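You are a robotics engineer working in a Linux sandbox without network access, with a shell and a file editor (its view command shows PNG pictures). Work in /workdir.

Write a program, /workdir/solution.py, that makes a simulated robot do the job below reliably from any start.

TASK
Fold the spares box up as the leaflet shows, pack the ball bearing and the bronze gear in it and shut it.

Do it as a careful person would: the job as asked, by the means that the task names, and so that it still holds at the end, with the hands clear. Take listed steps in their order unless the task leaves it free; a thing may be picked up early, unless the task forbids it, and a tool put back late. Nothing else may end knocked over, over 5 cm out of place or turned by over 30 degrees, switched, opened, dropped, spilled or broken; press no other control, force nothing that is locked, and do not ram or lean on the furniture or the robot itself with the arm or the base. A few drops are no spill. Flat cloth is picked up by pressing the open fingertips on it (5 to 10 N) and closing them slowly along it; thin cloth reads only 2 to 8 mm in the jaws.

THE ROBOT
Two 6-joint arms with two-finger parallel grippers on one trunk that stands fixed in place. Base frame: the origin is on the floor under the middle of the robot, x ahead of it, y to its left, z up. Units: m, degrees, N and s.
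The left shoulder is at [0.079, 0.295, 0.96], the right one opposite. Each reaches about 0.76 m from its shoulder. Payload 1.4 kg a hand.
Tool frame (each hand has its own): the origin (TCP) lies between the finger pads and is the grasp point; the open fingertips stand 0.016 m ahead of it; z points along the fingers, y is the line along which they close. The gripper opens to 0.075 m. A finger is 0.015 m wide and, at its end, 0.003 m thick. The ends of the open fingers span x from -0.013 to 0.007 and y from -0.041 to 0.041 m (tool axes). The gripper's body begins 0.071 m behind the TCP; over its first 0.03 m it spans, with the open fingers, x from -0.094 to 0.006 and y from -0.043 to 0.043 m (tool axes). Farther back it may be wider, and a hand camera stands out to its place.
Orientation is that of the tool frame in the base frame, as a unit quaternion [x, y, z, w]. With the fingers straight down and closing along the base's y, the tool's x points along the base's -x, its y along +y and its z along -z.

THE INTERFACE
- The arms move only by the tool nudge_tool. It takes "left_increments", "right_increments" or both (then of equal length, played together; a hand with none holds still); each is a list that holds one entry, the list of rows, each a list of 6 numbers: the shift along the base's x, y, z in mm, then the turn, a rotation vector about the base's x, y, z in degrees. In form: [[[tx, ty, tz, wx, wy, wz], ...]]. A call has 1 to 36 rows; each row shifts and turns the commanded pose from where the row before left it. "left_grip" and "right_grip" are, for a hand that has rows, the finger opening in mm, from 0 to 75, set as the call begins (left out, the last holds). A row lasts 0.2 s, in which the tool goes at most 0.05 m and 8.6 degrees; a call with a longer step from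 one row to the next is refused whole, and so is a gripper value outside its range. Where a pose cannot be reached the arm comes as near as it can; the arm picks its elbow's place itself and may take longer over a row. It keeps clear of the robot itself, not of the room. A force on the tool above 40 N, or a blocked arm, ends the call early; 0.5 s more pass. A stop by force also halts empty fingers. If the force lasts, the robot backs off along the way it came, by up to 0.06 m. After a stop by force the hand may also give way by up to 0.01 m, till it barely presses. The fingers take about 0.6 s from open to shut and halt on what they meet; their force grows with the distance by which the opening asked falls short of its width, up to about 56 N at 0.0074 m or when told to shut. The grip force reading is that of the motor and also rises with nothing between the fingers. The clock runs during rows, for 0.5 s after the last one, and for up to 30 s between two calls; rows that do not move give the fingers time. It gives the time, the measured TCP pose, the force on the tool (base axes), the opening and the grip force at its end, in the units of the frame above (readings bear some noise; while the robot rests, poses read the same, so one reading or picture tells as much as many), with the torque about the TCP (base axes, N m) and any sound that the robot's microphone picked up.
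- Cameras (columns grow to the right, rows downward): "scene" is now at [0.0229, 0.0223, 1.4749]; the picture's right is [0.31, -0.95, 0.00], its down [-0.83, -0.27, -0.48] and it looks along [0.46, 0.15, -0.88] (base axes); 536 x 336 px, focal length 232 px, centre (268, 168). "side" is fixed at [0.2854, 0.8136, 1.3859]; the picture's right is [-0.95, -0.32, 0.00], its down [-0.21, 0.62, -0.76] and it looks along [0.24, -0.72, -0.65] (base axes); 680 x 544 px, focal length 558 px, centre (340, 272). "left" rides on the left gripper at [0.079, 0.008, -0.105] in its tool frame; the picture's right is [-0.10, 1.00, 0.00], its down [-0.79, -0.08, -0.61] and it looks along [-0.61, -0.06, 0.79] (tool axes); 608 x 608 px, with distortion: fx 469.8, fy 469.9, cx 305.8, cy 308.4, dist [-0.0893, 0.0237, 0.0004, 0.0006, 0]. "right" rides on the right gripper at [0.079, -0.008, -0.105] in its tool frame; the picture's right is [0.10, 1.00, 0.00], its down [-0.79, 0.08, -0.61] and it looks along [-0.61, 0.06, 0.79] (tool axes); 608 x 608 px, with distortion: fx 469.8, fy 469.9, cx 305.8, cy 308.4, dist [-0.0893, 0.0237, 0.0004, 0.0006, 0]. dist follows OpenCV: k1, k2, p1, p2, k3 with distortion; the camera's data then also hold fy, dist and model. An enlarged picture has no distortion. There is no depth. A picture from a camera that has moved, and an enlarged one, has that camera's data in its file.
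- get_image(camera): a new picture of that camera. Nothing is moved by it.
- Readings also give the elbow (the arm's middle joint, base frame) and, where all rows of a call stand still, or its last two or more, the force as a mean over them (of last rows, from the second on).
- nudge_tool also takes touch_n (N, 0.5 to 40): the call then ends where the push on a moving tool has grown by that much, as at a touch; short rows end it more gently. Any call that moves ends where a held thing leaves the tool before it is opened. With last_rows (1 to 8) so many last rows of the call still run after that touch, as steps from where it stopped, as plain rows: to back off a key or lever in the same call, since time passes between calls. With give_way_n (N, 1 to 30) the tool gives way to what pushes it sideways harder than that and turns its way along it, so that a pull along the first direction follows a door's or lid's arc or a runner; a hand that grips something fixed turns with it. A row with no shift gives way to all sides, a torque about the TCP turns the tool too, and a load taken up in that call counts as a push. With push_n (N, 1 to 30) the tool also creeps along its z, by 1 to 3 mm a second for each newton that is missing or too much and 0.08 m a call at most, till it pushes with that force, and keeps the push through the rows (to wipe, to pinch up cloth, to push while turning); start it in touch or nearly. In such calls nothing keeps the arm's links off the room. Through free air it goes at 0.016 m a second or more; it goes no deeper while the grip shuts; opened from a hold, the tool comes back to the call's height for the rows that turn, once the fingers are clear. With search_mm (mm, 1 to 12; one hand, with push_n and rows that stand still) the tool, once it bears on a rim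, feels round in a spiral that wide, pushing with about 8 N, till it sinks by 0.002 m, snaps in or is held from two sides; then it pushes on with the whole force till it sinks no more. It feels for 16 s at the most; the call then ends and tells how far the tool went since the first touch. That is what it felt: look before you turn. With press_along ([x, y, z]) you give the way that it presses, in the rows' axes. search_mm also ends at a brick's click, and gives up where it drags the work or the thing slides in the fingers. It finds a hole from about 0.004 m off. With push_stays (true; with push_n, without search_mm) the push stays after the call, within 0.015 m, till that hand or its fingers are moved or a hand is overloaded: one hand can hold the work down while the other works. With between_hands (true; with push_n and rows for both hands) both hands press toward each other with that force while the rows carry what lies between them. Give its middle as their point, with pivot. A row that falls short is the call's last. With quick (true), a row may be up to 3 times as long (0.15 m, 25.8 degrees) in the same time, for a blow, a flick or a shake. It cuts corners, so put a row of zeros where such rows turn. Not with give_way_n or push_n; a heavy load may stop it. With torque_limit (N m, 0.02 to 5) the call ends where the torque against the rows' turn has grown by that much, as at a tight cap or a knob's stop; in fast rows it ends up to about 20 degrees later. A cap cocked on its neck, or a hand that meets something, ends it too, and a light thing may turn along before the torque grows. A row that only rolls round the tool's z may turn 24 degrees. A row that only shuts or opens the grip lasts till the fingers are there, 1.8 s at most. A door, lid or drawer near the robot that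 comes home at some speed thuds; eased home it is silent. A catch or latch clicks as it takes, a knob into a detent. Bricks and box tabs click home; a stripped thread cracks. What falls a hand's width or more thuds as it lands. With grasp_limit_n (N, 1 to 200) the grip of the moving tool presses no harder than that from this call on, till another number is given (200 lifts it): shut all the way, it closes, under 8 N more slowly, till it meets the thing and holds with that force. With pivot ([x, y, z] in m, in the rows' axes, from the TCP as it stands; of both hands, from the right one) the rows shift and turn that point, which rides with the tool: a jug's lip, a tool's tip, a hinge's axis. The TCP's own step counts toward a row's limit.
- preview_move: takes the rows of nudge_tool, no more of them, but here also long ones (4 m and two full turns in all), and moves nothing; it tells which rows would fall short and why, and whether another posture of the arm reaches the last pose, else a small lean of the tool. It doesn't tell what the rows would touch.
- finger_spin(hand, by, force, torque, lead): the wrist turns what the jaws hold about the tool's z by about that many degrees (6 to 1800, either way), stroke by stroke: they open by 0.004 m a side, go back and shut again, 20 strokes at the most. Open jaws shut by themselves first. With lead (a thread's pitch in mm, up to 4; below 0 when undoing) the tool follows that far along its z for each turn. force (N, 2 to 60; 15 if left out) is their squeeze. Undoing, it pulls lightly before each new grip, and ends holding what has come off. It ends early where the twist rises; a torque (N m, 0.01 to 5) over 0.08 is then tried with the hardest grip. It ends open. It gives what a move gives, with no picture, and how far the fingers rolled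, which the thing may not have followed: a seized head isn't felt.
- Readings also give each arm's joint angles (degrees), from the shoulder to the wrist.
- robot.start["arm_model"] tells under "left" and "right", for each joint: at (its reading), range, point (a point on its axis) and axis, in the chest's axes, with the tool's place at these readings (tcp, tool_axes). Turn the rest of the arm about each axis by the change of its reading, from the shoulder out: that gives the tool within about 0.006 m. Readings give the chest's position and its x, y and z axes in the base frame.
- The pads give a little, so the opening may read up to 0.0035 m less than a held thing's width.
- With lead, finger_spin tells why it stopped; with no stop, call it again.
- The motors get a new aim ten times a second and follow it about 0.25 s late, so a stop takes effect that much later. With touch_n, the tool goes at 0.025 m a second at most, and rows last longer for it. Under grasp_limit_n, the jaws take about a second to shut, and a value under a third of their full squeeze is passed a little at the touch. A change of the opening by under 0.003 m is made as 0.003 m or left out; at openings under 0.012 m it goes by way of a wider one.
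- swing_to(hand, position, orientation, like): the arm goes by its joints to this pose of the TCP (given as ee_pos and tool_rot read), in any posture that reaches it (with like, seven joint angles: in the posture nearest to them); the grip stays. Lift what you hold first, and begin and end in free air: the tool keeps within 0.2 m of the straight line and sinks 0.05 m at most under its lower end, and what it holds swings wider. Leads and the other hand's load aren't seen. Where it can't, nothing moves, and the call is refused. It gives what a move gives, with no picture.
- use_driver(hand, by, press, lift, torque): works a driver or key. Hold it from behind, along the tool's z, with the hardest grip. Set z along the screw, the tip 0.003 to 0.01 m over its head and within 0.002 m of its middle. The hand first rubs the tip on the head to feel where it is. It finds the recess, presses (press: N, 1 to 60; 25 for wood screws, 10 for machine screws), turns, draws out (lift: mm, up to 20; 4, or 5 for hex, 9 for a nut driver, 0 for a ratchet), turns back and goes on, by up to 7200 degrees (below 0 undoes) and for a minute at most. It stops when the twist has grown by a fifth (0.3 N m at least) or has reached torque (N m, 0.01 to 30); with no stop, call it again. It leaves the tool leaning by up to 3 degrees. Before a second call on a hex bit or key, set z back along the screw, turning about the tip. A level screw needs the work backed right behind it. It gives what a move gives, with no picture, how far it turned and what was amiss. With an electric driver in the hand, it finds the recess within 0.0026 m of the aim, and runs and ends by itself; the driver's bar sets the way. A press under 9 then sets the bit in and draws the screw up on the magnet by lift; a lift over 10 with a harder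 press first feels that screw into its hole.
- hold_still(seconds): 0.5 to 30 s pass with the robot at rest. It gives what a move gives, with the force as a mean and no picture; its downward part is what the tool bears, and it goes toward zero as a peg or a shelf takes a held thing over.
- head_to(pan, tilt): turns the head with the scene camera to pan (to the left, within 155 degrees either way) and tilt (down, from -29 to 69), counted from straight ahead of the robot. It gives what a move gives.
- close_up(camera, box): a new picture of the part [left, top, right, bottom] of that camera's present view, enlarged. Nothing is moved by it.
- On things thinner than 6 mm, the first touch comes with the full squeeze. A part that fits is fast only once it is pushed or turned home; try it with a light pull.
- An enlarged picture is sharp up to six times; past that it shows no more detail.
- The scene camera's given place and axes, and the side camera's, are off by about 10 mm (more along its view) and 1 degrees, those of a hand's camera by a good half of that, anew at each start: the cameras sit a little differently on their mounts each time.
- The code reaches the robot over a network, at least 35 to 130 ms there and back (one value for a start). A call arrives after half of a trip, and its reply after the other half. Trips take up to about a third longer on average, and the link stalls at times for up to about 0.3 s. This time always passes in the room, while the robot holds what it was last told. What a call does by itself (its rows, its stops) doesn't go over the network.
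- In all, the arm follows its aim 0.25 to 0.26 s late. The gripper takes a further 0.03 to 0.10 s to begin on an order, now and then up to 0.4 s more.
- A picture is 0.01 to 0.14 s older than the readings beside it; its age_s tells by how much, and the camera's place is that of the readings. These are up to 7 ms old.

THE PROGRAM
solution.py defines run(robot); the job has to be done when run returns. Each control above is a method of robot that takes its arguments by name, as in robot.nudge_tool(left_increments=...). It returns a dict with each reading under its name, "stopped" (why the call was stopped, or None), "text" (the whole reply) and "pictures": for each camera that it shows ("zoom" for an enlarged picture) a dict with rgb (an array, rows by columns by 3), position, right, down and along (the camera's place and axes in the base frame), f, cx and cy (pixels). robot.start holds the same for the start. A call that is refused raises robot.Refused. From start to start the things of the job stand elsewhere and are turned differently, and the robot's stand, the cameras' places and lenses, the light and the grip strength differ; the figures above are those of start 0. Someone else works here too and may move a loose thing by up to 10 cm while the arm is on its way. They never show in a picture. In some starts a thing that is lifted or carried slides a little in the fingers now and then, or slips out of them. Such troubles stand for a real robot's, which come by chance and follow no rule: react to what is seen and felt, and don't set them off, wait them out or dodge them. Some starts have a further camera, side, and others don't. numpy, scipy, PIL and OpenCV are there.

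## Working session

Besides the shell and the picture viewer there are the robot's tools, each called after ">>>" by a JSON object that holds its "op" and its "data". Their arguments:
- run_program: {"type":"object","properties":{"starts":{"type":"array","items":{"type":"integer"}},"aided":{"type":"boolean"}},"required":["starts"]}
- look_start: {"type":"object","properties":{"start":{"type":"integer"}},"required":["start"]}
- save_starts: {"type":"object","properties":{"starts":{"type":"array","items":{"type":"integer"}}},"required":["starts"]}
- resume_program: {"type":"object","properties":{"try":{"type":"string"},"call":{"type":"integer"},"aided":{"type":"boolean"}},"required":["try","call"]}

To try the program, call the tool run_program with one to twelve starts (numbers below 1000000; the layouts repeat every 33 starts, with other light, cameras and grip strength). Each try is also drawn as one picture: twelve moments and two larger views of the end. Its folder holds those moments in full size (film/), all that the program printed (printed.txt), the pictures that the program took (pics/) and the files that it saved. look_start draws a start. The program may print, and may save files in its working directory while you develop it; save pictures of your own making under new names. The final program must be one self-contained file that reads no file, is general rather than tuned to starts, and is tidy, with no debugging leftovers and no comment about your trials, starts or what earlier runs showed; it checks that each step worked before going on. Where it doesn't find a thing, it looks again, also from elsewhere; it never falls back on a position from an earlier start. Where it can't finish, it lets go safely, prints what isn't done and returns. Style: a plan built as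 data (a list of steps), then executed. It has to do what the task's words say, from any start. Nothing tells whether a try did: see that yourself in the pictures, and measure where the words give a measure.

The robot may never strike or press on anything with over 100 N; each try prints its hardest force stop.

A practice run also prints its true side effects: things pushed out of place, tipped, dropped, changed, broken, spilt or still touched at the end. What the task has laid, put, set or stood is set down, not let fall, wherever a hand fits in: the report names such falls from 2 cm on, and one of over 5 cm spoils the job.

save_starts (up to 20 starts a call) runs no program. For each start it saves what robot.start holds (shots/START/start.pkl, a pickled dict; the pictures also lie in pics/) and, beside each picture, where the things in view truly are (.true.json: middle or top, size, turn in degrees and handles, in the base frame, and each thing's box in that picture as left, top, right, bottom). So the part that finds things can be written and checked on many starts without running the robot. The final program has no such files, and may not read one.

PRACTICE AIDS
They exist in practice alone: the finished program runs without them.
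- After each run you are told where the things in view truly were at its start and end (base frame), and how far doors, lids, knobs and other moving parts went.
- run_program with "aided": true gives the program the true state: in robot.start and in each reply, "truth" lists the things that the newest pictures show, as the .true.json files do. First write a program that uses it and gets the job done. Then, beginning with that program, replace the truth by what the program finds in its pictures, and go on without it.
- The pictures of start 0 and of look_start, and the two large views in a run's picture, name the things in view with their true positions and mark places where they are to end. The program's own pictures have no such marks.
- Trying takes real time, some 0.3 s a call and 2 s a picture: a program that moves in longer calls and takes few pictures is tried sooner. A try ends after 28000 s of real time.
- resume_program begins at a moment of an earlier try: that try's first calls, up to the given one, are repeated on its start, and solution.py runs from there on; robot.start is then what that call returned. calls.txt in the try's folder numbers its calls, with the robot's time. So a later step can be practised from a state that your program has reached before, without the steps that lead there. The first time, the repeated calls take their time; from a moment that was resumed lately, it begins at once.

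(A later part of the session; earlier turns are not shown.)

```bash
cd /workdir; for s in 12 16 9; do echo "== $s"; grep -n -A45 "> roll" runs/093_start$s/log.txt | head -50 | cut -c1-200; done
```

```text
== 12
78: 492 1131 w1259   > roll  1.02 L hd  24 lean 16 az 114 | hd -45 lean 12 az-120
79-     f0500 s L p[   0.9 -178.3    7.1] e[ 0.6  0.9 -0.9] r[0. 0. 0.] F[ 1.  2. -6.] g0.0 s44 FW 1 TOP 0 IW 13 BW 0 LID -0 LW 0
80-     f0502 s L p[  -0.7 -178.7    2.6] e[-1.   0.5 -0.4] r[0. 0. 0.] F[-1. -1. -0.] g0.0 s44 FW 1 TOP 0 IW 13 BW 0 LID -0 LW 0
81-     f0505 f L p[  -1.1 -160.3   29.7] e[-1.8  1.6 -0.2] r[-0.  1.  0.] F[-0.  1.  5.] g0.0 s44 FW 9 TOP 7 IW 24 BW 0 LID -0 LW 0
82-     f0507 f L p[  -0.7 -148.4   45.7] e[-1.9  2.7  1.1] r[ 1.  1. -0.] F[0. 0. 4.] g0.0 s44 FW 15 TOP 12 IW 32 BW 0 LID -0 LW 0
83-     f0509 f L p[  -0.2 -133.4   60.5] e[-2.1 -0.6  1.6] r[-0.  0.  0.] F[ 1.  2. -2.] g0.0 s44 FW 27 TOP 14 IW 36 BW 0 LID -0 LW 0
84-     f0511 f L p[   0.  -116.9   66.1] e[-2.5  1.3  1.2] r[0. 0. 0.] F[ 1.  2. -3.] g19.8 s0 FW 38 TOP 17 IW 54 BW 0 LID -0 LW 0
85-     f0513 f L p[   0.1 -103.9   65.9] e[-0.3  2.8  1.3] r[0. 0. 0.] F[ 1.  3. -3.] g41.6 s0 FW 56 TOP 17 IW 58 BW 0 LID -0 LW 0
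86-     f0515 f L p[  0.  -80.1  64.1] e[0.1 5.7 1.8] r[ 1. -0. -0.] F[ 1.  3. -4.] g41.9 s0 FW 77 TOP 16 IW 55 BW 0 LID -0 LW 0
87-     f0517 f L p[ -0.  -63.2  55. ] e[-0.  15.1  3.8] r[ 3.  0. -0.] F[ 1.  4. -7.] g41.9 s0 FW 91 TOP 16 IW 57 BW 0 LID -0 LW 0
88-     f0519 f L p[ -0.7 -62.1  41.6] e[-0.7  4.7 -1.6] r[ 1.  0. -0.] F[ 0. -1. -5.] g38.0 s1 FW 90 TOP 18 IW 86 BW 0 LID -0 LW 0
89-     f0521 f L p[ -0.5 -64.8  33.4] e[-0.5 -2.  -3.9] r[-1.  0.  0.] F[ 0. -1. -5.] g34.1 s0 FW 90 TOP 17 IW 108 BW 0 LID -0 LW 0
90-     f0523 f L p[ -0.6 -65.7  29.8] e[-0.6 -2.6  0. ] r[-0. -0.  0.] F[ 0. -1. -6.] g30.4 s2 FW 85 TOP 16 IW 118 BW 0 LID -0 LW 0
91-     f0525 f L p[ -0.1 -67.2  18.6] e[-0.1 -2.2 -4.3] r[-1.  0.  0.] F[ 0. -2. -4.] g25.5 s0 FW 90 TOP 14 IW 135 BW 0 LID -0 LW 0
92-     f0527 f L p[ -0.7 -67.2  13. ] e[-0.7 -2.2 -3.7] r[-1.  0.  0.] F[ 0. -2. -5.] g25.5 s1 FW 90 TOP 14 IW 136 BW 0 LID -0 LW 0
93-     f0529 f L p[ -0.5 -66.7  11.4] e[-0.5 -1.7 -0.1] r[-0.  0.  0.] F[ 0. -2. -4.] g25.7 s2 FW 90 TOP 14 IW 136 BW 0 LID -0 LW 0
94-     f0531 f L p[ -1.3 -67.3   9.2] e[-1.3  1.2 -2.1] r[-0.  1.  0.] F[-0.  0.  1.] g20.5 s10 FW 91 TOP 25 IW 134 BW 0 LID -0 LW 0
95-     f0533 f L p[ -1.3 -72.6   8.8] e[-1.3  1.5 -2.3] r[-0.  0.  0.] F[-0.  0.  0.] g10.1 s22 FW 91 TOP 52 IW 125 BW 0 LID -0 LW 0
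96-     f0535 f L p[ -1.2 -73.    8.8] e[-1.2  1.1 -2.3] r[ 0.  0. -0.] F[-0. -1.  3.] g9.6 s12 FW 91 TOP 56 IW 122 BW 0 LID -0 LW 0
97-     f0543 s L p[ -0.9 -70.3  55. ] e[-0.9  0.2  0.5] r[-0.  0.  0.] F[-2. -2.  5.] g0.0 s44 FW 44 TOP 32 IW 86 BW 0 LID -0 LW 0
98- 549 1209 w1368    box (403 33 204) d(10.1 4.8 -0.9) RS 90/92 LS 90/88 RBE 97/96 LBE 97/96? RFE 92/90 LFE 92/94 FW 44/45 TOP 65/31! IW 47/78! ag 0.58 2.0s
99: 549 1209 w1368   > roll  1.02 L hd  24 lean 11 az 114 | hd -45 lean 12 az-120
100-     f0558 s L p[ -0.6 -88.9  52.6] e[-0.6  0.7  0.8] r[ 0.  0. -0.] F[-0. -3.  4.] g74.6 s0 FW 45 TOP 31 IW 78 BW 0 LID -0 RW 0
101-     f0560 s L p[ -0.1 -88.8  46.8] e[-0.1  0.8 -0. ] r[0. 0. 0.] F[-0.  1. -2.] g74.6 s0 FW 45 TOP 31 IW 78 BW 0 LID -0 RW 0
102-     f0563 f L p[ -1.2 -69.8  47.6] e[-1.2  3.8  0.8] r[0. 0. 0.] F[ 1.  1. -2.] g74.6 s0 FW 50 TOP 31 IW 78 BW 0 LID -0 RW 0
103-     f0565 f L p[ -1.4 -57.2  57. ] e[-1.4  3.6  1.3] r[ 1.  0. -0.] F[0. 1. 0.] g74.9 s1 FW 71 TOP 31 IW 78 BW 0 LID -0 RW 0
104-     f0567 f L p[ -1.3 -44.2  59.5] e[-1.3  1.3  0.8] r[0. 0. 0.] F[ 1.  4. -3.] g74.9 s1 FW 90 TOP 31 IW 78 BW 0 LID -0 RW 0
105-     f0569 f L p[ -0.7 -52.6  54.6] e[-0.7  1.6  0.9] r[ 0. -0.  0.] F[-1.  2.  3.] g55.1 s1 FW 91 TOP 31 IW 78 BW 0 LID -0 RW 0
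106-     f0571 f L p[ -0.6 -60.7  50.2] e[-0.6  1.3  0.9] r[1. 1. 0.] F[-1. -0.  4.] g37.2 s1 FW 91 TOP 31 IW 78 BW 0 LID -0 RW 0
107-     f0573 f L p[ -0.9 -63.2  40. ] e[-0.9 -1.1 -2.8] r[-0.  0.  0.] F[ 1.  2. -4.] g34.3 s1 FW 86 TOP 31 IW 80 BW 0 LID -0 RW 0
108-     f0575 f L p[ -0.3 -65.9  31.3] e[-0.3 -3.1 -6. ] r[-1.  0. -0.] F[ 1. -0. -4.] g34.3 s0 FW 81 TOP 37 IW 94 BW 0 LID -0 RW 0
109-     f0577 f L p[  0.5 -66.5  26.8] e[ 0.5 -3.4 -3. ] r[-1. -0.  0.] F[ 1. -0. -4.] g30.2 s0 FW 85 TOP 38 IW 104 BW 0 LID -0 RW 0
110-     f0579 f L p[  0.8 -66.6  21.6] e[ 0.8 -1.6 -1.3] r[-0. -0. -0.] F[ 0. -1. -4.] g26.3 s0 FW 87 TOP 40 IW 109 BW 0 LID -0 RW 0
111-     f0581 f L p[  1.2 -69.1  11.5] e[ 1.2 -4.1 -5.2] r[-1. -0.  0.] F[ 0. -2. -3.] g26.3 s1 FW 89 TOP 43 IW 115 BW 0 LID -0 RW 0
112-     f0583 f L p[  0.4 -66.2  10.7] e[ 0.4 -1.2 -0.7] r[-0. -0. -0.] F[ 0. -1. -3.] g26.3 s1 FW 88 TOP 42 IW 112 BW 0 LID -0 RW 0
113-     f0585 f L p[ -0.  -69.3   8.3] e[-0.  -0.8 -3. ] r[-0.  0.  0.] F[-1. -0.  1.] g17.4 s2 FW 90 TOP 44 IW 123 BW 0 LID -0 RW 0
114-     f0587 f L p[ -0.  -73.1   7.8] e[-0.   1.  -3.3] r[-0.  0.  0.] F[-1. -0.  2.] g9.1 s15 FW 91 TOP 57 IW 122 BW 0 LID -0 RW 0
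115-     f0589 f L p[ -0.1 -73.2   7.9] e[-0.1  0.9 -3.2] r[-0.  0.  0.] F[-1. -0.  2.] g9.4 s9 FW 91 TOP 58 IW 121 BW 0 LID -0 RW 0
116-     f0597 s L p[ -0.8 -71.2  54. ] e[-0.8 -0.5 -0.5] r[-0.  0.  0.] F[-1. -0. -0.] g0.0 s44 FW 50 TOP 33 IW 83 BW 0 LID -0 RW 0
117- 603 1286 w1474    box (403 33 204) d(10.4 5.0 -1.0) RS 90/92 LS 91/88 RBE 97/95 LBE 97/96? RFE 91/90 LFE 90/92 FW 51/50 TOP 56/33! IW 66/78! ag 0.62 1.9s
118: 603 1286 w1474   > roll  1.09 L hd  24 lean 11 az 114 | hd -44 lean 12 az -90
119-     f0609 s L p[ -0.2 -84.8  54.8] e[-0.2  1.3 -0.3] r[-0. -0.  0.] F[ 1.  4. -6.] g74.9 s0 FW 50 TOP 33 IW 78 BW 0 LID -0 RW 0
120-     f0611 s L p[ -0.6 -85.3  48.9] e[-0.6  0.7 -1.1] r[-0.  0.  0.] F[-0.  0.  0.] g74.9 s0 FW 50 TOP 33 IW 78 BW 0 LID -0 RW 0
121-     f0614 f L p[ -1.5 -67.5  50.4] e[-1.5  2.6  0.4] r[0. 0. 0.] F[ 1.  1. -2.] g74.9 s0 FW 54 TOP 33 IW 78 BW 0 LID -0 RW 0
122-     f0616 f L p[ -1.  -55.2  56.3] e[-1.   3.4 -0.2] r[ 0.  0. -0.] F[ 1.  2. -1.] g74.9 s0 FW 74 TOP 33 IW 78 BW 0 LID -0 RW 0
123-     f0618 f L p[ -0.7 -44.2  58.5] e[-0.7  1.3 -0.2] r[ 0.  0. -0.] F[ 1.  3. -1.] g74.9 s0 FW 90 TOP 33 IW 78 BW 0 LID -0 RW 0
124-     f0620 f L p[ -0.8 -53.   54.3] e[-0.8  1.2  0.6] r[ 0. -0.  0.] F[-1.  0.  5.] g55.1 s1 FW 91 TOP 33 IW 78 BW 0 LID -0 RW 0
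125-     f0622 f L p[ -0.1 -60.9  49.8] e[-0.1  1.1  0.5] r[0. 0. 0.] F[-1. -0.  5.] g37.2 s1 FW 91 TOP 33 IW 78 BW 0 LID -0 RW 0
126-     f0624 f L p[ -0.3 -64.   40.3] e[-0.3 -2.  -2.5] r[-0.  0.  0.] F[ 1.  2. -3.] g34.3 s0 FW 85 TOP 33 IW 79 BW 0 LID -0 RW 0
127-     f0626 f L p[ -0.2 -65.7  32.1] e[-0.2 -2.9 -5.2] r[-1.  0. -0.] F[ 1. -0. -3.] g34.3 s0 FW 81 TOP 39 IW 92 BW 0 LID -0 RW 0
== 16
72: 474 1151 w1296   > roll  0.78 R hd -21 lean 20 az -77 | hd  60 lean 12 az  60
73-     f0482 s R p[  -4.2 -177.6    8. ] e[ 1.3  0.6 -1. ] r[ 0. -0. -0.] F[-3.  3. -5.] g0.0 s36 FW 0 TOP 0 IW 13 BW 0 LID -0 RW 0
74-     f0485 s R p[  -6.4 -178.3    2.9] e[-0.9 -0.1 -1.1] r[0. 0. 0.] F[ 1. -1.  1.] g0.0 s36 FW 0 TOP 0 IW 13 BW 0 LID -0 RW 0
75-     f0488 f R p[  -6.1 -162.3   31.6] e[0.3 0.2 1.1] r[ 0.  0. -0.] F[-0.  3.  3.] g0.0 s36 FW 9 TOP 7 IW 24 BW 0 LID -0 RW 0
76-     f0490 f R p[  -6.1 -151.4   45.8] e[1.5 0.4 0.7] r[ 1. -0. -0.] F[-0.  2.  1.] g0.0 s36 FW 14 TOP 12 IW 32 BW 0 LID -0 RW 0
77-     f0492 f R p[  -6.5 -135.    59.1] e[ 3.1 -1.3 -0.6] r[-1. -1. -0.] F[-1.  2. -1.] g0.0 s36 FW 22 TOP 15 IW 42 BW 0 LID -0 RW 0
78-     f0494 f R p[  -7.  -116.4   66.5] e[5.2 2.7 0.8] r[ 1. -1. -0.] F[-3.  2. -3.] g19.8 s0 FW 37 TOP 18 IW 59 BW 0 LID -0 RW 0
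79-     f0496 f R p[  -8.5 -105.9   66. ] e[-2.   1.7  0.3] r[0. 0. 0.] F[-2.  4. -3.] g41.6 s0 FW 53 TOP 18 IW 62 BW 0 LID -0 RW 0
80-     f0498 f R p[ -7.8 -81.7  64.4] e[-2.1  5.   1. ] r[1. 0. 0.] F[-1.  3. -3.] g41.6 s0 FW 75 TOP 16 IW 60 BW 0 LID -0 RW 0
81-     f0500 f R p[ -5.6 -63.8  53.8] e[-5.6 14.4  2.6] r[3. 1. 1.] F[ 0.  2. -5.] g41.8 s0 FW 91 TOP 17 IW 62 BW 0 LID -0 RW 0
82-     f0502 f R p[ -3.5 -69.3  38.5] e[-3.5 -2.6 -4.7] r[-1.  0.  1.] F[ 1. -1. -5.] g37.8 s1 FW 85 TOP 18 IW 101 BW 0 LID -0 RW 0
83-     f0504 f R p[  1.  -67.   33.1] e[ 1.  -4.2 -4.2] r[-1. -0. -0.] F[ 0. -2. -5.] g34.0 s0 FW 84 TOP 16 IW 112 BW 0 LID -0 RW 0
84-     f0506 f R p[  3.  -66.   27.3] e[ 3.  -2.9 -2.5] r[-1. -1. -0.] F[ 0. -1. -5.] g30.2 s1 FW 87 TOP 16 IW 122 BW 0 LID -0 RW 0
85-     f0508 f R p[  3.8 -68.3  20.5] e[ 3.8 -3.3 -2.4] r[-1. -1. -0.] F[-0. -2. -5.] g26.0 s1 FW 90 TOP 15 IW 135 BW 0 LID -0 RW 0
86-     f0510 f R p[  4.4 -67.8  10.4] e[ 4.4 -2.8 -6.3] r[-1. -1. -0.] F[-0. -2. -3.] g26.2 s1 FW 90 TOP 15 IW 136 BW 0 LID -0 RW 0
87-     f0512 f R p[  3.4 -67.3   9.1] e[ 3.4 -2.3 -2.4] r[-1. -1. -0.] F[-1. -2. -2.] g26.0 s1 FW 90 TOP 15 IW 135 BW 0 LID -0 RW 0
88-     f0514 f R p[  3.6 -68.8   7.5] e[ 3.6 -0.3 -3.8] r[-0. -1. -0.] F[1. 0. 2.] g20.3 s11 FW 91 TOP 26 IW 133 BW 0 LID -0 RW 0
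89-     f0516 f R p[  3.1 -74.7   7.1] e[ 3.1 -0.6 -4. ] r[-1. -1. -0.] F[ 1. -0.  1.] g8.9 s20 FW 91 TOP 57 IW 122 BW 0 LID -0 RW 0
90-     f0518 f R p[  2.9 -74.9   7.1] e[ 2.9 -0.8 -4. ] r[-0. -1. -0.] F[1. 0. 3.] g8.9 s19 FW 91 TOP 58 IW 121 BW 0 LID -0 RW 0
91-     f0523 s R p[ -0.3 -71.7  56.6] e[-0.3  0.7  1. ] r[1. 0. 0.] F[-1.  1. -1.] g0.0 s40 FW 43 TOP 33 IW 86 BW 0 LID -0 RW 0
92- 529 1232 w1406    box (401 -33 335) d(11.7 -4.5 0.3) RS 87/86? LS 89/92? RBE 93/92? LBE 99/97? RFE 90/89 LFE 91/91 FW 40/43 TOP 68/32! IW 47/78! ag 0.58 2.0s
93: 529 1232 w1407   > roll  1.02 R hd -24 lean 13 az -86 | hd  59 lean 12 az  90
94-     f0535 s R p[  9.4 -91.   49.2] e[-0.6  0.4 -0.6] r[0. 0. 0.] F[-1.  3. -5.] g75.0 s0 FW 43 TOP 32 IW 78 BW 0 LID -0 RW 0
95-     f0537 s R p[  9.3 -91.7  43.6] e[-0.7 -0.3 -1.2] r[-0.  0. -0.] F[ 0.  1. -2.] g75.0 s0 FW 43 TOP 32 IW 78 BW 0 LID -0 RW 0
96-     f0540 f R p[ 12.3 -72.3  45.4] e[2.3 3.1 0.5] r[ 1. -0.  0.] F[-1.  1. -3.] g75.0 s0 FW 47 TOP 32 IW 78 BW 0 LID -0 RW 0
97-     f0542 f R p[ 10.6 -60.   54.9] e[ 0.6  2.  -0.2] r[ 0. -0.  0.] F[-0.  1.  0.] g75.0 s0 FW 66 TOP 32 IW 78 BW 0 LID -0 RW 0
98-     f0544 f R p[ 10.9 -45.5  58.7] e[ 0.9  0.  -0.1] r[-0.  0. -0.] F[-1.  4. -3.] g75.0 s0 FW 90 TOP 32 IW 78 BW 0 LID -0 RW 0
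99-     f0546 f R p[ 10.5 -53.2  55. ] e[0.5 1.  1.2] r[ 0.  0. -0.] F[1. 3. 2.] g55.3 s1 FW 91 TOP 32 IW 78 BW 0 LID -0 RW 0
100-     f0548 f R p[ 10.3 -61.1  51.2] e[0.3 0.9 2. ] r[ 0.  0. -0.] F[1. 3. 0.] g37.4 s1 FW 91 TOP 32 IW 78 BW 0 LID -0 RW 0
101-     f0550 f R p[ 11.1 -64.   38.7] e[ 1.1 -1.9 -4.1] r[-1. -1.  0.] F[-1.  3. -5.] g33.8 s1 FW 86 TOP 33 IW 84 BW 0 LID -0 RW 0
102-     f0552 f R p[ 11.6 -64.4  30.3] e[ 1.6 -1.6 -7. ] r[-0. -1.  0.] F[-1. -0. -4.] g33.8 s1 FW 85 TOP 37 IW 95 BW 0 LID -0 RW 0
103-     f0554 f R p[ 11.3 -65.6  26.1] e[ 1.3 -2.5 -3.8] r[-1. -0. -0.] F[-1. -0. -4.] g28.9 s1 FW 87 TOP 39 IW 103 BW 0 LID -0 RW 0
104-     f0556 f R p[ 10.8 -67.3  20.4] e[ 0.8 -2.3 -2.5] r[-1. -0. -0.] F[-1. -0. -4.] g25.1 s0 FW 89 TOP 43 IW 110 BW 0 LID -0 RW 0
105-     f0558 f R p[ 10.4 -67.1  13.8] e[ 0.4 -2.1 -2.9] r[-1. -0.  0.] F[-1. -1. -5.] g25.1 s0 FW 89 TOP 43 IW 113 BW 0 LID -0 RW 0
106-     f0560 f R p[  9.5 -66.9  10.4] e[-0.5 -1.9 -1. ] r[-0.  0.  0.] F[-1. -0. -4.] g25.1 s1 FW 89 TOP 43 IW 113 BW 0 LID -0 RW 0
107-     f0562 f R p[ 10.5 -70.    7.6] e[ 0.5 -1.5 -3.7] r[-0.  0. -0.] F[1. 0. 0.] g17.7 s2 FW 90 TOP 46 IW 121 BW 0 LID -0 RW 0
108-     f0564 f R p[ 10.4 -73.4   7.4] e[ 0.4  0.7 -3.8] r[-0. -0. -0.] F[ 1. -0. -0.] g9.3 s11 FW 91 TOP 57 IW 121 BW 0 LID -0 RW 0
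109-     f0566 f R p[ 10.2 -73.8   7.4] e[ 0.2  0.3 -3.7] r[-0. -0. -0.] F[ 1. -0.  2.] g9.1 s10 FW 91 TOP 59 IW 120 BW 0 LID -0 RW 0
110-     f0573 s R p[ 10.2 -71.9  54.8] e[ 0.2 -0.6 -0.2] r[-0.  0. -0.] F[-0.  0.  1.] g0.0 s40 FW 52 TOP 34 IW 83 BW 0 LID -0 RW 0
111- 579 1308 w1514    box (402 -33 335) d(11.9 -4.3 0.2) RS 88/86? LS 89/92? RBE 93/92? LBE 99/97? RFE 89/89 LFE 90/91 FW 50/51 TOP 50/34! IW 68/78! ag 0.62 1.9s
112: 579 1308 w1515   > roll  1.02 R hd -23 lean 13 az -86 | hd  60 lean 24 az  60
113-     f0585 s R p[ 11.6 -87.1  53.7] e[ 1.6 -0.5 -0.9] r[ 0. -0. -0.] F[-2.  3. -6.] g75.0 s0 FW 51 TOP 34 IW 78 BW 0 LID -0 RW 0
114-     f0587 s R p[ 10.8 -87.3  48.9] e[ 0.8 -0.7 -0.7] r[ 0. -0. -0.] F[-2.  3. -6.] g75.0 s0 FW 51 TOP 34 IW 78 BW 0 LID -0 RW 0
115-     f0590 f R p[ 12.3 -69.   49.9] e[2.3 1.6 0.3] r[ 0. -0.  0.] F[-1.  2. -3.] g75.0 s0 FW 53 TOP 34 IW 78 BW 0 LID -0 RW 0
116-     f0592 f R p[ 11.8 -57.3  55.9] e[ 1.8  1.5 -0.5] r[ 0. -0.  0.] F[-1.  3. -3.] g75.0 s0 FW 72 TOP 34 IW 78 BW 0 LID -0 RW 0
117-     f0594 f R p[ 11.9 -45.4  58.8] e[1.9 0.1 0.1] r[ 0. -0. -0.] F[-2.  5. -3.] g75.0 s0 FW 90 TOP 34 IW 78 BW 0 LID -0 RW 0
118-     f0596 f R p[ 10.3 -53.2  53.7] e[ 0.3  1.  -0. ] r[-0.  0. -0.] F[1. 3. 2.] g55.3 s1 FW 91 TOP 33 IW 78 BW 0 LID -0 RW 0
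119-     f0598 f R p[ 10.2 -61.5  49.4] e[0.2 0.5 0.2] r[ 0. -0. -0.] F[1. 3. 2.] g37.4 s1 FW 91 TOP 33 IW 78 BW 0 LID -0 RW 0
120-     f0600 f R p[ 10.1 -63.7  39.2] e[ 0.1 -1.7 -3.6] r[-1. -0. -0.] F[-1.  3. -4.] g33.8 s1 FW 87 TOP 34 IW 81 BW 0 LID -0 RW 0
121-     f0602 f R p[ 10.4 -64.4  30.3] e[ 0.4 -1.6 -7. ] r[-0. -0.  0.] F[-1.  1. -4.] g34.0 s0 FW 85 TOP 38 IW 93 BW 0 LID -0 RW 0
== 9
83: 518 1212 w1343   > roll  0.94 L hd  24 lean 17 az  94 | hd -16 lean 12 az-150
84-     f0528 s L p[   3.4 -169.5    8.1] e[-1.9 -0.3 -0.4] r[0. 0. 0.] F[ 2.  3. -6.] g0.0 s38 FW 0 TOP 0 IW 1 BW 0 LID -0 RW 0
85-     f0536 s L p[   4.7 -168.9    5.6] e[-0.6  0.3  2.1] r[ 0. -0.  0.] F[  1.   6. -10.] g0.0 s37 FW 0 TOP -0 IW 0 BW 0 LID -0 RW 0
86-     f0539 f L p[  -1.9 -148.    37.6] e[-5.5 14.3  7.7] r[ 3.  1. -0.] F[-1. -3.  6.] g0.0 s38 FW 0 TOP -0 IW 0 BW 0 LID -0 RW 0
87-     f0541 f L p[   2.4 -146.3   46.4] e[-2.   5.2  1.8] r[1. 0. 0.] F[ 0. -1. -0.] g0.0 s38 FW 0 TOP -0 IW 0 BW 0 LID -0 RW 0
88-     f0543 f L p[   4.2 -134.4   57.7] e[-1.3 -1.  -1.4] r[-0.  0.  0.] F[ 1.  0. -2.] g0.0 s38 FW 0 TOP -0 IW 0 BW 0 LID -0 RW 0
89-     f0545 f L p[   6.7 -119.2   64. ] e[-0.2 -0.3 -1.1] r[-0.  0. -0.] F[ 1.  0. -2.] g20.1 s0 FW 0 TOP -0 IW 0 BW 0 LID -0 RW 0
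90-     f0547 f L p[   3.6 -109.3   63.3] e[ 0.  -1.9 -1.8] r[-1. -0.  0.] F[ 1.  2. -2.] g42.0 s0 FW 0 TOP -0 IW 0 BW 0 LID -0 RW 0
91-     f0549 f L p[  3.2 -89.   59.6] e[-0.2 -2.5 -3.3] r[-1.  0. -0.] F[ 1.  2. -2.] g42.0 s0 FW 0 TOP -0 IW 0 BW 0 LID -0 RW 0
92-     f0551 f L p[ -1.4 -71.3  45.1] e[-1.4  7.  -6.1] r[ 1.  1. -0.] F[ 1.  2. -2.] g42.0 s0 FW 0 TOP -0 IW 0 BW 0 LID -0 RW 0
93-     f0553 f L p[  1.7 -78.9  33.3] e[  1.7 -12.2  -9.9] r[-3. -0.  0.] F[ 1.  0. -2.] g38.1 s0 FW 0 TOP -0 IW 0 BW 0 LID -0 RW 0
94-     f0555 f L p[  1.2 -71.6  30.9] e[ 1.2 -8.8 -6.3] r[-2. -1.  0.] F[ 1. -0. -2.] g34.0 s0 FW 0 TOP -0 IW 0 BW 0 LID -0 RW 0
95-     f0557 f L p[  0.5 -68.7  25.6] e[ 0.5 -5.6 -4.3] r[-1.  0.  0.] F[ 1. -1. -1.] g29.9 s0 FW 0 TOP -0 IW 0 BW 0 LID -0 RW 0
96-     f0559 f L p[  0.4 -70.   16.5] e[ 0.4 -5.  -6.4] r[-1. -0. -0.] F[ 1. -0. -1.] g26.0 s0 FW 0 TOP -0 IW 0 BW 0 LID -0 RW 0
97-     f0561 f L p[ -0.7 -72.3   6.7] e[ -0.7  -7.2 -10. ] r[-2.  0. -0.] F[ 1. -0. -2.] g26.0 s0 FW 0 TOP -0 IW 0 BW 0 LID -0 RW 0
98-     f0563 f L p[ -0.4 -70.4   4.9] e[-0.4 -5.4 -6.6] r[-1.  0. -0.] F[ 1. -0. -2.] g26.0 s0 FW 0 TOP -0 IW 0 BW 0 LID -0 RW 0
99-     f0565 f L p[ -1.8 -70.6   5.6] e[-1.8 -2.1 -5.7] r[-1.  0. -0.] F[-0.  0.  1.] g19.0 s0 FW 0 TOP -0 IW 0 BW 0 LID -0 RW 0
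100-     f0567 f L p[ -1.1 -76.2   7.3] e[-1.1 -2.1 -3.8] r[-0.  0.  0.] F[-1. -0.  2.] g8.0 s0 FW 0 TOP -0 IW 0 BW 0 LID -0 RW 0
101-     f0569 f L p[ -1.1 -76.1   8.3] e[-1.1 -2.  -2.8] r[-0.  0.  0.] F[-0. -0.  3.] g8.0 s0 FW 0 TOP -0 IW 0 BW 0 LID -0 RW 0
102-     f0575 s L p[ -0.2 -74.   53.9] e[-0.2 -0.4 -1.2] r[-0.  0.  0.] F[ 1. -0. -1.] g0.0 s38 FW 0 TOP -0 IW 0 BW 0 LID -0 RW 0
103- 581 1295 w1452    box (479 34 205) d(-0.4 -14.9 -0.5) RS 84/85? LS 88/87? RBE 96/94 LBE 96/94? RFE 94/96 LFE 88/88 ag 0.59 2.0s
104- 581 1295 w1452 == set the right side upright
105- 581 1295 w1453   > fold RS 97 1 1.02 R hd -46 lean 24 az-150 | hd -90 lean 12 az  90
106- 595 1333 w1491    box (479 34 205) d(-0.5 -15.0 -0.3) RS 86/86? LS 88/87? RBE 96/94 LBE 96/94? RFE 94/96 LFE 88/88 ag 0.60 1.6s
107- 595 1333 w1493    place 0.50 (475 35 205) 2s
108- 595 1333 w1493   > pinch IW 0.50 L hd  25 lean 11 az -86 28
109- 612 1367 w1530    box (478 35 205) d(-0.9 -14.8 -0.3) RS 86/86? LS 87/87? RBE 96/94 LBE 96/94? RFE 94/95 LFE 88/88 IW 2/7 ag 0.60 1.7s
110: 612 1367 w1530   > roll  0.86 L hd  22 lean 20 az  77 | hd -44 lean 12 az -90
111-     f0624 s L p[  13.7 -179.8    8.9] e[-1.8  0.3 -0.1] r[0. 0. 0.] F[ 2.  3. -4.] g0.0 s39 FW 0 TOP -0 IW 7 BW 0 LID -0 RW 0
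112-     f0626 s L p[  16.2 -180.     3.4] e[ 0.7  0.  -0.6] r[-0. -0.  0.] F[ 2.  3. -4.] g0.0 s39 FW 0 TOP -0 IW 7 BW 0 LID -0 RW 0
113-     f0629 f L p[  14.3 -163.6   33.3] e[-2.1 -1.1  2.7] r[ 0. -0.  0.] F[ 1.  5. -0.] g0.0 s39 FW 8 TOP 8 IW 18 BW 0 LID -0 RW 0
114-     f0631 f L p[  15.2 -156.1   44.6] e[-2.4 -4.5 -0.6] r[-1.  1.  0.] F[ 1.  4. -1.] g0.0 s38 FW 12 TOP 12 IW 22 BW 0 LID -0 RW 0
115-     f0633 f L p[  16.6 -130.7   60.6] e[-3.1  2.8  0.9] r[1. 1. 0.] F[ 2.  4. -4.] g0.0 s39 FW 15 TOP 35 IW 33 BW 0 LID -0 RW 0
116-     f0635 f L p[  24.6 -117.    64.4] e[ 2.4  1.9 -1.3] r[-0. -0. -0.] F[ 1.  3. -3.] g19.7 s0 FW 23 TOP 55 IW 33 BW 0 LID -0 RW 0
117-     f0637 f L p[ 15.6 -96.2  65.7] e[-0.9 11.2  0. ] r[ 2.  0. -0.] F[ 1.  2. -1.] g41.8 s0 FW 6 TOP 25 IW 13 BW 0 LID -0 RW 0
118-     f0639 f L p[ 15.7 -83.8  61. ] e[ 0.   2.8 -2.5] r[ 0.  0. -0.] F[ 1.  2. -1.] g41.8 s0 FW 6 TOP 25 IW 13 BW 0 LID -0 RW 0
119-     f0641 f L p[  6.5 -70.9  44.5] e[-3.5  7.4 -6.7] r[ 1.  1. -0.] F[ 1.  2. -1.] g41.8 s0 FW 6 TOP 25 IW 13 BW 0 LID -0 RW 0
120-     f0643 f L p[ 11.9 -77.1  33.9] e[  1.9 -10.4  -9.4] r[-2. -0. -0.] F[ 1.  0. -2.] g37.7 s0 FW 6 TOP 25 IW 13 BW 0 LID -0 RW 0
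121-     f0645 f L p[ 10.6 -71.   31.4] e[ 0.6 -8.2 -5.9] r[-2. -0. -0.] F[ 1.  0. -3.] g33.8 s0 FW 6 TOP 25 IW 13 BW 0 LID -0 RW 0
122-     f0647 f L p[  8.7 -67.6  24.8] e[-1.3 -4.5 -5. ] r[-1.  0.  0.] F[ 1. -0. -2.] g29.8 s0 FW 6 TOP 25 IW 13 BW 0 LID -0 RW 0
123-     f0649 f L p[  8.6 -68.7  16. ] e[-1.4 -3.6 -6.9] r[-1.  0. -0.] F[ 1. -0. -3.] g25.8 s0 FW 6 TOP 25 IW 13 BW 0 LID -0 RW 0
124-     f0651 f L p[  8.5 -71.5   6.5] e[ -1.5  -6.5 -10.1] r[-1.  0. -0.] F[ 1. -0. -3.] g25.8 s0 FW 5 TOP 25 IW 13 BW 0 LID -0 RW 0
125-     f0653 f L p[  9.1 -70.8   6. ] e[-0.9 -5.7 -5.4] r[-1.  1. -0.] F[ 1. -0. -1.] g25.8 s0 FW 5 TOP 25 IW 13 BW 0 LID -0 RW 0
126-     f0655 f L p[  7.7 -70.7   6.8] e[-2.3 -2.2 -4.6] r[-1.  1. -0.] F[-1.  1.  1.] g18.9 s1 FW 5 TOP 25 IW 13 BW 0 LID -0 RW 0
127-     f0657 f L p[  7.4 -74.6   7. ] e[-2.6 -0.5 -4.2] r[-0.  1. -0.] F[-1. -0.  1.] g7.7 s0 FW 5 TOP 25 IW 13 BW 0 LID -0 RW 0
128-     f0659 f L p[  8.3 -75.9   8.8] e[-1.7 -1.8 -2.3] r[-0.  0.  0.] F[-1.  0.  2.] g7.7 s0 FW 5 TOP 25 IW 13 BW 0 LID -0 RW 0
129-     f0669 s L p[ 10.1 -73.1  55.5] e[ 0.1  0.3 -0.1] r[-0. -0.  0.] F[-0. -0.  2.] g0.0 s38 FW 5 TOP 25 IW 13 BW 0 LID -0 RW 0
130- 675 1452 w1658    box (478 34 205) d(-0.2 -15.2 -0.3) RS 86/86? LS 88/88? RBE 97/94 LBE 96/94? RFE 92/95 LFE 94/95 FW 6/5 TOP -6/25! IW 42/13! ag 0.59 2.7s
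131: 675 1452 w1658   > roll  0.86 L hd  23 lean 16 az  67 | hd -16 lean 12 az-150
132-     f0685 s L p[  17.9 -170.5   25.9] e[-0.6 -0.5 -0.3] r[ 0.  0. -0.] F[ 2.  3. -5.] g0.0 s39 FW 5 TOP 25 IW 13 BW 0 LID -0 RW 0
```

```bash
cd /workdir; sed -n 131,160p runs/093_start9/log.txt | cut -c1-150; echo; grep -A26 "> roll" runs/092_start2/log.txt | head -60| cut -c1-150; cat dev/e_box.py | sed -n 1,75p
```

```text
 675 1452 w1658   > roll  0.86 L hd  23 lean 16 az  67 | hd -16 lean 12 az-150
     f0685 s L p[  17.9 -170.5   25.9] e[-0.6 -0.5 -0.3] r[ 0.  0. -0.] F[ 2.  3. -5.] g0.0 s39 FW 5 TOP 25 IW 13 BW 0 LID -0 RW 0
     f0687 s L p[  18.2 -169.    21.1] e[-0.3  1.  -0.1] r[0. 0. 0.] F[ 2.  2. -5.] g0.0 s39 FW 5 TOP 25 IW 13 BW 0 LID -0 RW 0
     f0690 f L p[  17.3 -128.8   52.8] e[-0.3  5.8  0.8] r[ 1. -0. -0.] F[0. 2. 2.] g0.0 s38 FW 20 TOP 40 IW 21 BW 0 LID -0 RW 0
     f0692 f L p[  17.2 -120.7   60.6] e[-0.3 -3.3 -1.4] r[-1. -0.  0.] F[ 1.  2. -2.] g0.0 s39 FW 24 TOP 46 IW 23 BW 0 LID -0 RW 0
     f0694 f L p[  17.1 -110.    66.1] e[ 1.1 -1.4  1.8] r[ 0. -0. -0.] F[ 1.  2. -3.] g19.7 s0 FW 39 TOP 51 IW 26 BW 0 LID -0 RW 0
     f0696 f L p[ 17.1 -99.8  63.3] e[ 1.5 -0.3  1.4] r[-0. -0. -0.] F[ 1.  4. -3.] g41.7 s0 FW 52 TOP 58 IW 28 BW 0 LID -0 RW 0
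     f0698 f L p[ 17.1 -77.2  58.1] e[1.7 3.5 0.9] r[ 1. -0. -0.] F[ 0.  3. -3.] g41.7 s0 FW 72 TOP 58 IW 28 BW 0 LID -0 RW 0
     f0700 f L p[ 10.6 -64.7  51.5] e[ 0.6 13.5  0.3] r[ 3.  0. -0.] F[-2.  1. -1.] g41.8 s0 FW 83 TOP 59 IW 27 BW 0 LID -0 RW 0
     f0702 f L p[  8.  -64.   41.4] e[-2.   2.8 -1.9] r[ 0.  0. -0.] F[ 0. -0. -7.] g38.1 s1 FW 87 TOP 72 IW 30 BW 0 LID -0 RW 0
     f0704 f L p[  8.3 -67.1  33. ] e[-1.7 -4.3 -4.2] r[-1.  1. -0.] F[ 0. -1. -6.] g34.2 s1 FW 86 TOP 91 IW 31 BW 0 LID -0 RW 0
     f0706 f L p[  7.5 -66.2  27. ] e[-2.5 -3.1 -2.9] r[-1.  0.  0.] F[ 1. -1. -7.] g27.9 s3 FW 88 TOP 97 IW 41 BW 0 LID -0 RW 0
   ## STOPPED stopped in row 2 (left hand): the held thing left the tool; the commanded pose is now the measured one
     f0709 f L p[  8.2 -66.3  27.7] e[0. 0. 0.] r F[-0. -0. -0.] g25.3 s3 FW 88 TOP 97 IW 45 BW 0 LID -0 RW 0
     f0711 f L p[  9.3 -67.9   8.9] e[-0.7 -2.9 -7.8] r[-1.  1.  0.] F[ 0. -2. -4.] g25.0 s1 FW 89 TOP 97 IW 61 BW 0 LID -0 RW 0
     f0713 f L p[  9.4 -67.5   8.6] e[-0.6 -2.5 -2.8] r[-1.  0. -0.] F[-0. -2. -2.] g25.2 s2 FW 89 TOP 97 IW 61 BW 0 LID -0 RW 0
   ## STOPPED stopped in row 5 (left hand): the held thing left the tool; the commanded pose is now the measured one
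     f0716 f L p[  9.3 -70.5   8.5] e[0. 0. 0.] r F[-0. -0. -0.] g19.2 s0 FW 90 TOP 70 IW 107 BW 0 LID -0 RW 0
     f0718 f L p[  7.5 -73.4   9.1] e[-2.5  0.7 -2. ] r[-0.  1. -0.] F[-1.  0.  1.] g9.0 s20 FW 90 TOP 70 IW 110 BW 0 LID -0 RW 0
     f0720 f L p[  8.  -73.7   9.3] e[-2.   0.4 -1.9] r[-0.  1. -0.] F[-1.  0.  2.] g9.0 s20 FW 90 TOP 70 IW 110 BW 0 LID -0 RW 0
     f0725 s L p[  9.1 -70.6  55.6] e[-0.9  0.7 -0. ] r[0. 0. 0.] F[ 1.  1. -1.] g0.0 s38 FW 90 TOP 76 IW 102 BW 0 LID -0 RW 0
   ## heard: click, click
 733 1531 w1786    box (478 33 205) d(-0.8 -15.4 -0.3) RBE 97/94 LBE 96/94? ag 0.61 1.9s
 733 1531 w1786 == fold the right lid wing
 733 1531 w1788    place 1.08 (608 89 130) 2s
 733 1531 w1788   > slide  1.14 L hd -90 lean 16 az  94 
 743 1556 w1818    box (606 88 168) d(-0.2 -16.4 -0.4) RBE 96/94? LBE 96/94? ag 0.61 0.6s
 743 1556 w1818   > slide  0.82 L hd  53 lean  8 az-135 
 753 1578 w1844    box (608 91 130) d(-0.7 -17.0 -0.8) RBE 96/94 LBE 98/94? ag 0.59 0.6s
 753 1578 w1844   > pinch RW 1.08 R hd  37 lean 23 az -70 52

 667 1641 w   3   > roll  0.57 L hd -11 lean 20 az  45 | hd 135 lean 12 az-120
     f0674 s L p[   4.9 -180.2    9.2] e[-0.8 -0.7  0.2] r[-0.  0. -0.] F[ 1.  3. -5.] g0.0 s40 FW 0 TOP 0 IW 19
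     f0679 s L p[   5.6 -179.3    4.5] e[-0.2  0.1  0.4] r[0. 0. 0.] F[ 0.  3. -6.] g0.0 s41 FW 0 TOP 0 IW 19
     f0682 f L p[   5.7 -154.9   34.7] e[-0.7  6.6  2.4] r[ 1. -0.  1.] F[-0.  2.  3.] g0.0 s40 FW 10 TOP 6 IW 31
     f0684 f L p[   5.6 -146.5   47.1] e[-2.   3.9  0.5] r[ 1.  0. -0.] F[0. 1. 1.] g0.0 s40 FW 18 TOP 8 IW 34
     f0686 f L p[   6.1 -135.5   58.4] e[-3.6 -3.6 -2.3] r[-0.  1. -0.] F[1. 1. 1.] g0.0 s40 FW 27 TOP 9 IW 36
     f0688 f L p[   6.2 -122.4   68.7] e[-5.5 -5.   2.5] r[-1.  1. -0.] F[ 1.  2. -0.] g19.8 s0 FW 41 TOP 12 IW 43
     f0690 f L p[  11.7 -108.3   66.1] e[ 5.3 -2.4  0.5] r[-1. -1.  0.] F[ 1.  3. -2.] g41.6 s0 FW 70 TOP 8 IW 33
     f0692 f L p[ 10.1 -86.9  61.3] e[ 4.5 -1.8 -1.6] r[-1. -1. -0.] F[-0.  4. -3.] g41.5 s0 FW 91 TOP 8 IW 31
     f0694 f L p[  9.6 -76.7  51.6] e[9.6 1.6 0.4] r[ 0. -2. -0.] F[-1.  7. -6.] g41.5 s0 FW 91 TOP 34 IW 44
     f0696 f L p[  3.9 -59.5  39.5] e[ 3.9  7.3 -3.7] r[ 1. -1. -0.] F[-0.  1. -7.] g37.6 s0 FW 91 TOP 64 IW 42
     f0698 f L p[  2.5 -61.1  35.2] e[ 2.5  1.7 -2.1] r[ 0. -1. -0.] F[-0.  0. -7.] g33.7 s0 FW 91 TOP 73 IW 45
     f0700 f L p[ -1.9 -63.8  27.4] e[-1.9 -0.7 -2.5] r[-0.  0. -0.] F[-0. -0. -7.] g30.0 s2 FW 87 TOP 89 IW 47
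     f0702 f L p[ -4.5 -65.3  20.6] e[-4.5 -0.3 -2.3] r[-0.  1. -0.] F[-0. -1. -6.] g25.9 s1 FW 88 TOP 97 IW 52
     f0704 f L p[ -7.5 -65.5   7.3] e[-7.5 -0.5 -9.4] r[-0.  2.  0.] F[-0. -1. -7.] g26.0 s1 FW 89 TOP 97 IW 60
     f0706 f L p[ -7.  -65.    6.5] e[-7.   0.  -4.9] r[ 0.  2. -0.] F[ 0. -1. -5.] g26.0 s1 FW 89 TOP 97 IW 60
 707 1689 w  70    TROUBLE abort on purpose [('roll', 1606), ('follow', 2433)]
 715 1708 w  89    box (411 24 172) d(16.4 4.1 -0.1) RS 88/92 LS 89/87? RBE 97/96 LBE 98/97? RFE 89/90 LFE 87/89? FW 50/50 TOP 52/54 IW 37/30 ag 0.64 
 715 1708 w  89   > roll  0.57 L hd -10 lean 16 az  34 | hd 135 lean 12 az-120
     f0721 s L p[ -0.7 -86.7  53. ] e[-0.7 -0.1 -1.6] r[-0. -0. -0.] F[ 1.  3. -3.] g74.1 s0 FW 50 TOP 54 IW 30
     f0722 go L p[ -0.7 -86.7  53. ] e[-0.7 -0.1 -1.6] r[-0. -0. -0.] F[ 1.  3. -3.] g74.1 s0 FW 50 TOP 54 IW 30
     f0726 s L p[  0.6 -85.8  49.5] e[ 0.6  0.8 -0.1] r[ 0. -0.  0.] F[-0. -0. -0.] g74.1 s0 FW 50 TOP 54 IW 30
     f0727 go L p[  0.6 -85.8  49.5] e[ 0.6  0.8 -0.1] r[ 0. -0.  0.] F[-0. -0. -0.] g74.1 s0 FW 50 TOP 54 IW 30
     f0729 go L p[ -3.8 -69.1  52.6] e[-3.8  7.5  3. ] r[1. 1. 0.] F[ 0.  2. -0.] g74.2 s0 FW 52 TOP 54 IW 30
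     f0731 f L p[ -3.6 -67.1  52.2] e[-3.6  3.5  2.6] r[1. 1. 0.] F[ 0.  2. -2.] g74.2 s0 FW 55 TOP 54 IW 30
     f0733 f L p[ -0.6 -55.2  55.5] e[-0.6  3.7 -0.9] r[1. 0. 0.] F[1. 1. 2.] g74.2 s1 FW 72 TOP 54 IW 30
     f0735 f L p[ -0.3 -44.4  57.2] e[-0.3  1.1 -1.6] r[0. 0. 0.] F[1. 4. 0.] g74.5 s2 FW 90 TOP 54 IW 30
     f0737 f L p[  0.4 -53.5  52. ] e[ 0.4  0.7 -1.8] r[-1.  0. -0.] F[-0.  2.  0.] g54.6 s0 FW 86 TOP 54 IW 30
     f0739 f L p[  0.4 -60.6  47.9] e[ 0.4  1.3 -1.4] r[-0.  0. -0.] F[-0.  1. -0.] g36.7 s1 FW 89 TOP 58 IW 31
     f0741 f L p[  0.8 -60.3  43.5] e[0.8 1.7 0.7] r[ 1. -0.  0.] F[ 1.  1. -4.] g33.8 s0 FW 90 TOP 67 IW 34
     f0743 f L p[  0.7 -62.8  29.5] e[ 0.7  0.  -7.8] r[ 0. -0. -1.] F[ 1. -1. -4.] g33.8 s0 FW 87 TOP 85 IW 46
     f0745 f L p[  0.8 -63.8  27.3] e[ 0.8 -0.7 -2.6] r[-0. -0.  0.] F[ 0. -2. -3.] g29.9 s1 FW 87 TOP 88 IW 50
     f0747 f L p[ -0.2 -65.5  21.8] e[-0.2 -0.5 -1.1] r[-0. -0. -0.] F[ 1. -2. -4.] g26.1 s0 FW 88 TOP 95 IW 54
     f0749 f L p[ -1.5 -66.1  11.7] e[-1.5 -1.1 -5. ] r[-0.  0.  0.] F[-0. -2. -5.] g26.1 s1 FW 89 TOP 97 IW 59
     f0751 f L p[ -1.1 -65.1  10.9] e[-1.1 -0.1 -0.5] r[ 0.  0. -0.] F[-0. -2. -3.] g26.1 s1 FW 89 TOP 97 IW 59
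   ## STOPPED stopped in row 5 (left hand): the held thing left the tool; the commanded pose is now the measured one
     f0754 f L p[ -2.9 -69.2   9.8] e[0. 0. 0.] r F[ 0. -0. -1.] g18.7 s0 FW 90 TOP 70 IW 106
     f0756 f L p[ -3.7 -72.   10.4] e[-3.7  2.1 -0.8] r[-0.  1. -0.] F[ 0. -1. -1.] g9.0 s18 FW 90 TOP 71 IW 109
     f0758 f L p[ -3.7 -72.1  10.3] e[-3.7  2.  -0.8] r[ 0.  1. -0.] F[ 1. -1.  0.] g9.0 s18 FW 90 TOP 71 IW 109
   ## heard: click, click
     f0760 go L p[ -4.2 -71.5   9.2] e[-0.5  0.6  1.9] r[-0.  0.  0.] F[-1.  0.  5.] g9.1 s18 FW 90 TOP 81 IW 100
     f0762 go L p[ -4.5 -71.6  13.4] e[-0.8  0.5  3.1] r[-0.  0.  0.] F[-1.  1.  3.] g30.1 s0 FW 89 TOP 80 IW 99
     f0766 s L p[ -0.5 -69.8  55.5] e[-0.5 -0.2 -0.2] r[-0. -0.  0.] F[ 1.  1. -1.] g0.0 s39 FW 89 TOP 80 IW 99
     f0767 go L p[ -0.5 -69.8  55.5] e[-0.5 -0.2 -0.2] r[-0. -0.  0.] F[ 1.  1. -1.] g0.0 s39 FW 89 TOP 80 IW 99
     f0769 go L p[ -0.4 -70.   47.4] e[-0.4 -0.4 -3.3] r[-0. -0.  0.] F[  2.   0. -26.] g0.0 s39 FW 90 TOP 90 IW 90
# ---------------------------------------------------------------- the box

def mirrored(half):
    return half + [(-x, y) for x, y in half[::-1]]


# Panels of the flat blank: parent, a point on the crease, the direction away from the crease, and the outline.
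PANELS = {
    "base": (None, (0, 0), (1, 0), mirrored([(76.4, -76.5), (76.4, 76.6)])),
    "front wall": ("base", (0, -76.5), (0, -1), mirrored([(78, -76.5), (78, -121.6)])),
    "wall top": ("front wall", (0, -121.6), (0, -1), mirrored([(73.5, -121.6), (73.5, -128.3)])),
    "inner wall": ("wall top", (0, -128.3), (0, -1), mirrored(
        [(73.2, -128.3), (70.6, -170.2), (60, -170.2), (57, -173.2), (27, -173.2), (24, -170.2)])),
    "back wall": ("base", (0, 76.6), (0, 1), mirrored([(76, 76.6), (76, 121.6)])),
    "lid": ("back wall", (0, 121.6), (0, 1), mirrored([(72, 121.6), (72, 264.5)])),
    "lid flap": ("lid", (0, 264.5), (0, 1), mirrored([(66, 264.5), (55.1, 299)])),
}
for hand, way in (("right", 1), ("left", -1)):
    for name, parent, crease, out, shape in (
            ("side", "base", (76.4, 0), (1, 0), [(76.4, -73.2), (121.3, -73.2), (121.3, 73.2), (76.4, 73.2)]),
            ("front ear", hand + " side", (99.6, -73.2), (0, -1),
             [(79.9, -73.2), (79.9, -130.8), (109.5, -130.8), (119.3, -111), (119.3, -73.2)]),
            ("back ear", hand + " side", (99.6, 73.2), (0, 1),
             [(79.9, 73.2), (79.9, 124.9), (109.3, 124.9), (119.3, 104.9), (119.3, 73.2)]),
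            ("lid wing", "lid", (72, 192), (1, 0),
             [(72, 127.6), (81.1, 130.1), (90.1, 137.8), (99.2, 150.4), (108.4, 168), (108.4, 242.7), (72, 256.2)])):
        PANELS[hand + " " + name] = (parent, (way * crease[0], crease[1]), (way * out[0], out[1]),
                                     [(way * x, y) for x, y in shape])


class Box:
    """Where the box lies, and how far each crease is folded."""

    def __init__(self, centre, yaw, angles=None):
        self.centre, self.yaw = vec(centre[0], centre[1], 0), yaw
        self.angles = {name: 0.0 for name in PANELS} | (angles or {})

    def folded(self, angles):
        return Box(self.centre, self.yaw, self.angles | angles)

    @cached_property
    def frames(self):
        """For each panel, R and t that take its points from the flat blank to the world."""
        turns = rot(np.array([self.angles[name] * vec(out[1], -out[0], 0) for name, (_, _, out, _) in PANELS.items()]))
        frames = {"base": (rot_z(self.yaw), self.centre)}
        for (name, (parent, crease, _, _)), turn in zip(PANELS.items(), turns):
            if parent:
                (R, t), pivot = frames[parent], vec(*crease, CARD / 2)
                frames[name] = R @ turn, t + R @ (pivot - turn @ pivot)
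        return frames

    def at(self, name, *p):
        R, t = self.frames[name]
        return R @ vec(*p) + t

    def crease(self, name):
        """Origin and axes of a crease: away from it in the parent's plane, along it, and out of the parent's inner face."""
        parent, crease, out, _ = PANELS[name]
        R, t = self.frames[parent]
        return R @ vec(*crease, CARD / 2) + t, R @ np.array([[out[0], -out[1], 0], [out[1], out[0], 0], [0, 0, 1.0]])

    def panel(self, name):
        """Origin and axes of a panel: away from its crease, along it, and out of its inner face."""
        origin, axes = self.crease(name)
        return origin, axes @ rot(-self.angles[name] * EY)

    def points(self, names=PANELS):
        """Points all over these panels."""
        return np.concatenate([np.zeros((0, 3))] + [SURFACES[name] @ self.frames[name][0].T + self.frames[name][1] for name in names])

    def raised_points(self, names):
        points = self.points(names)
        return points[points[:, 2] > 2 * CARD]

    def edge_height(self, name):
```

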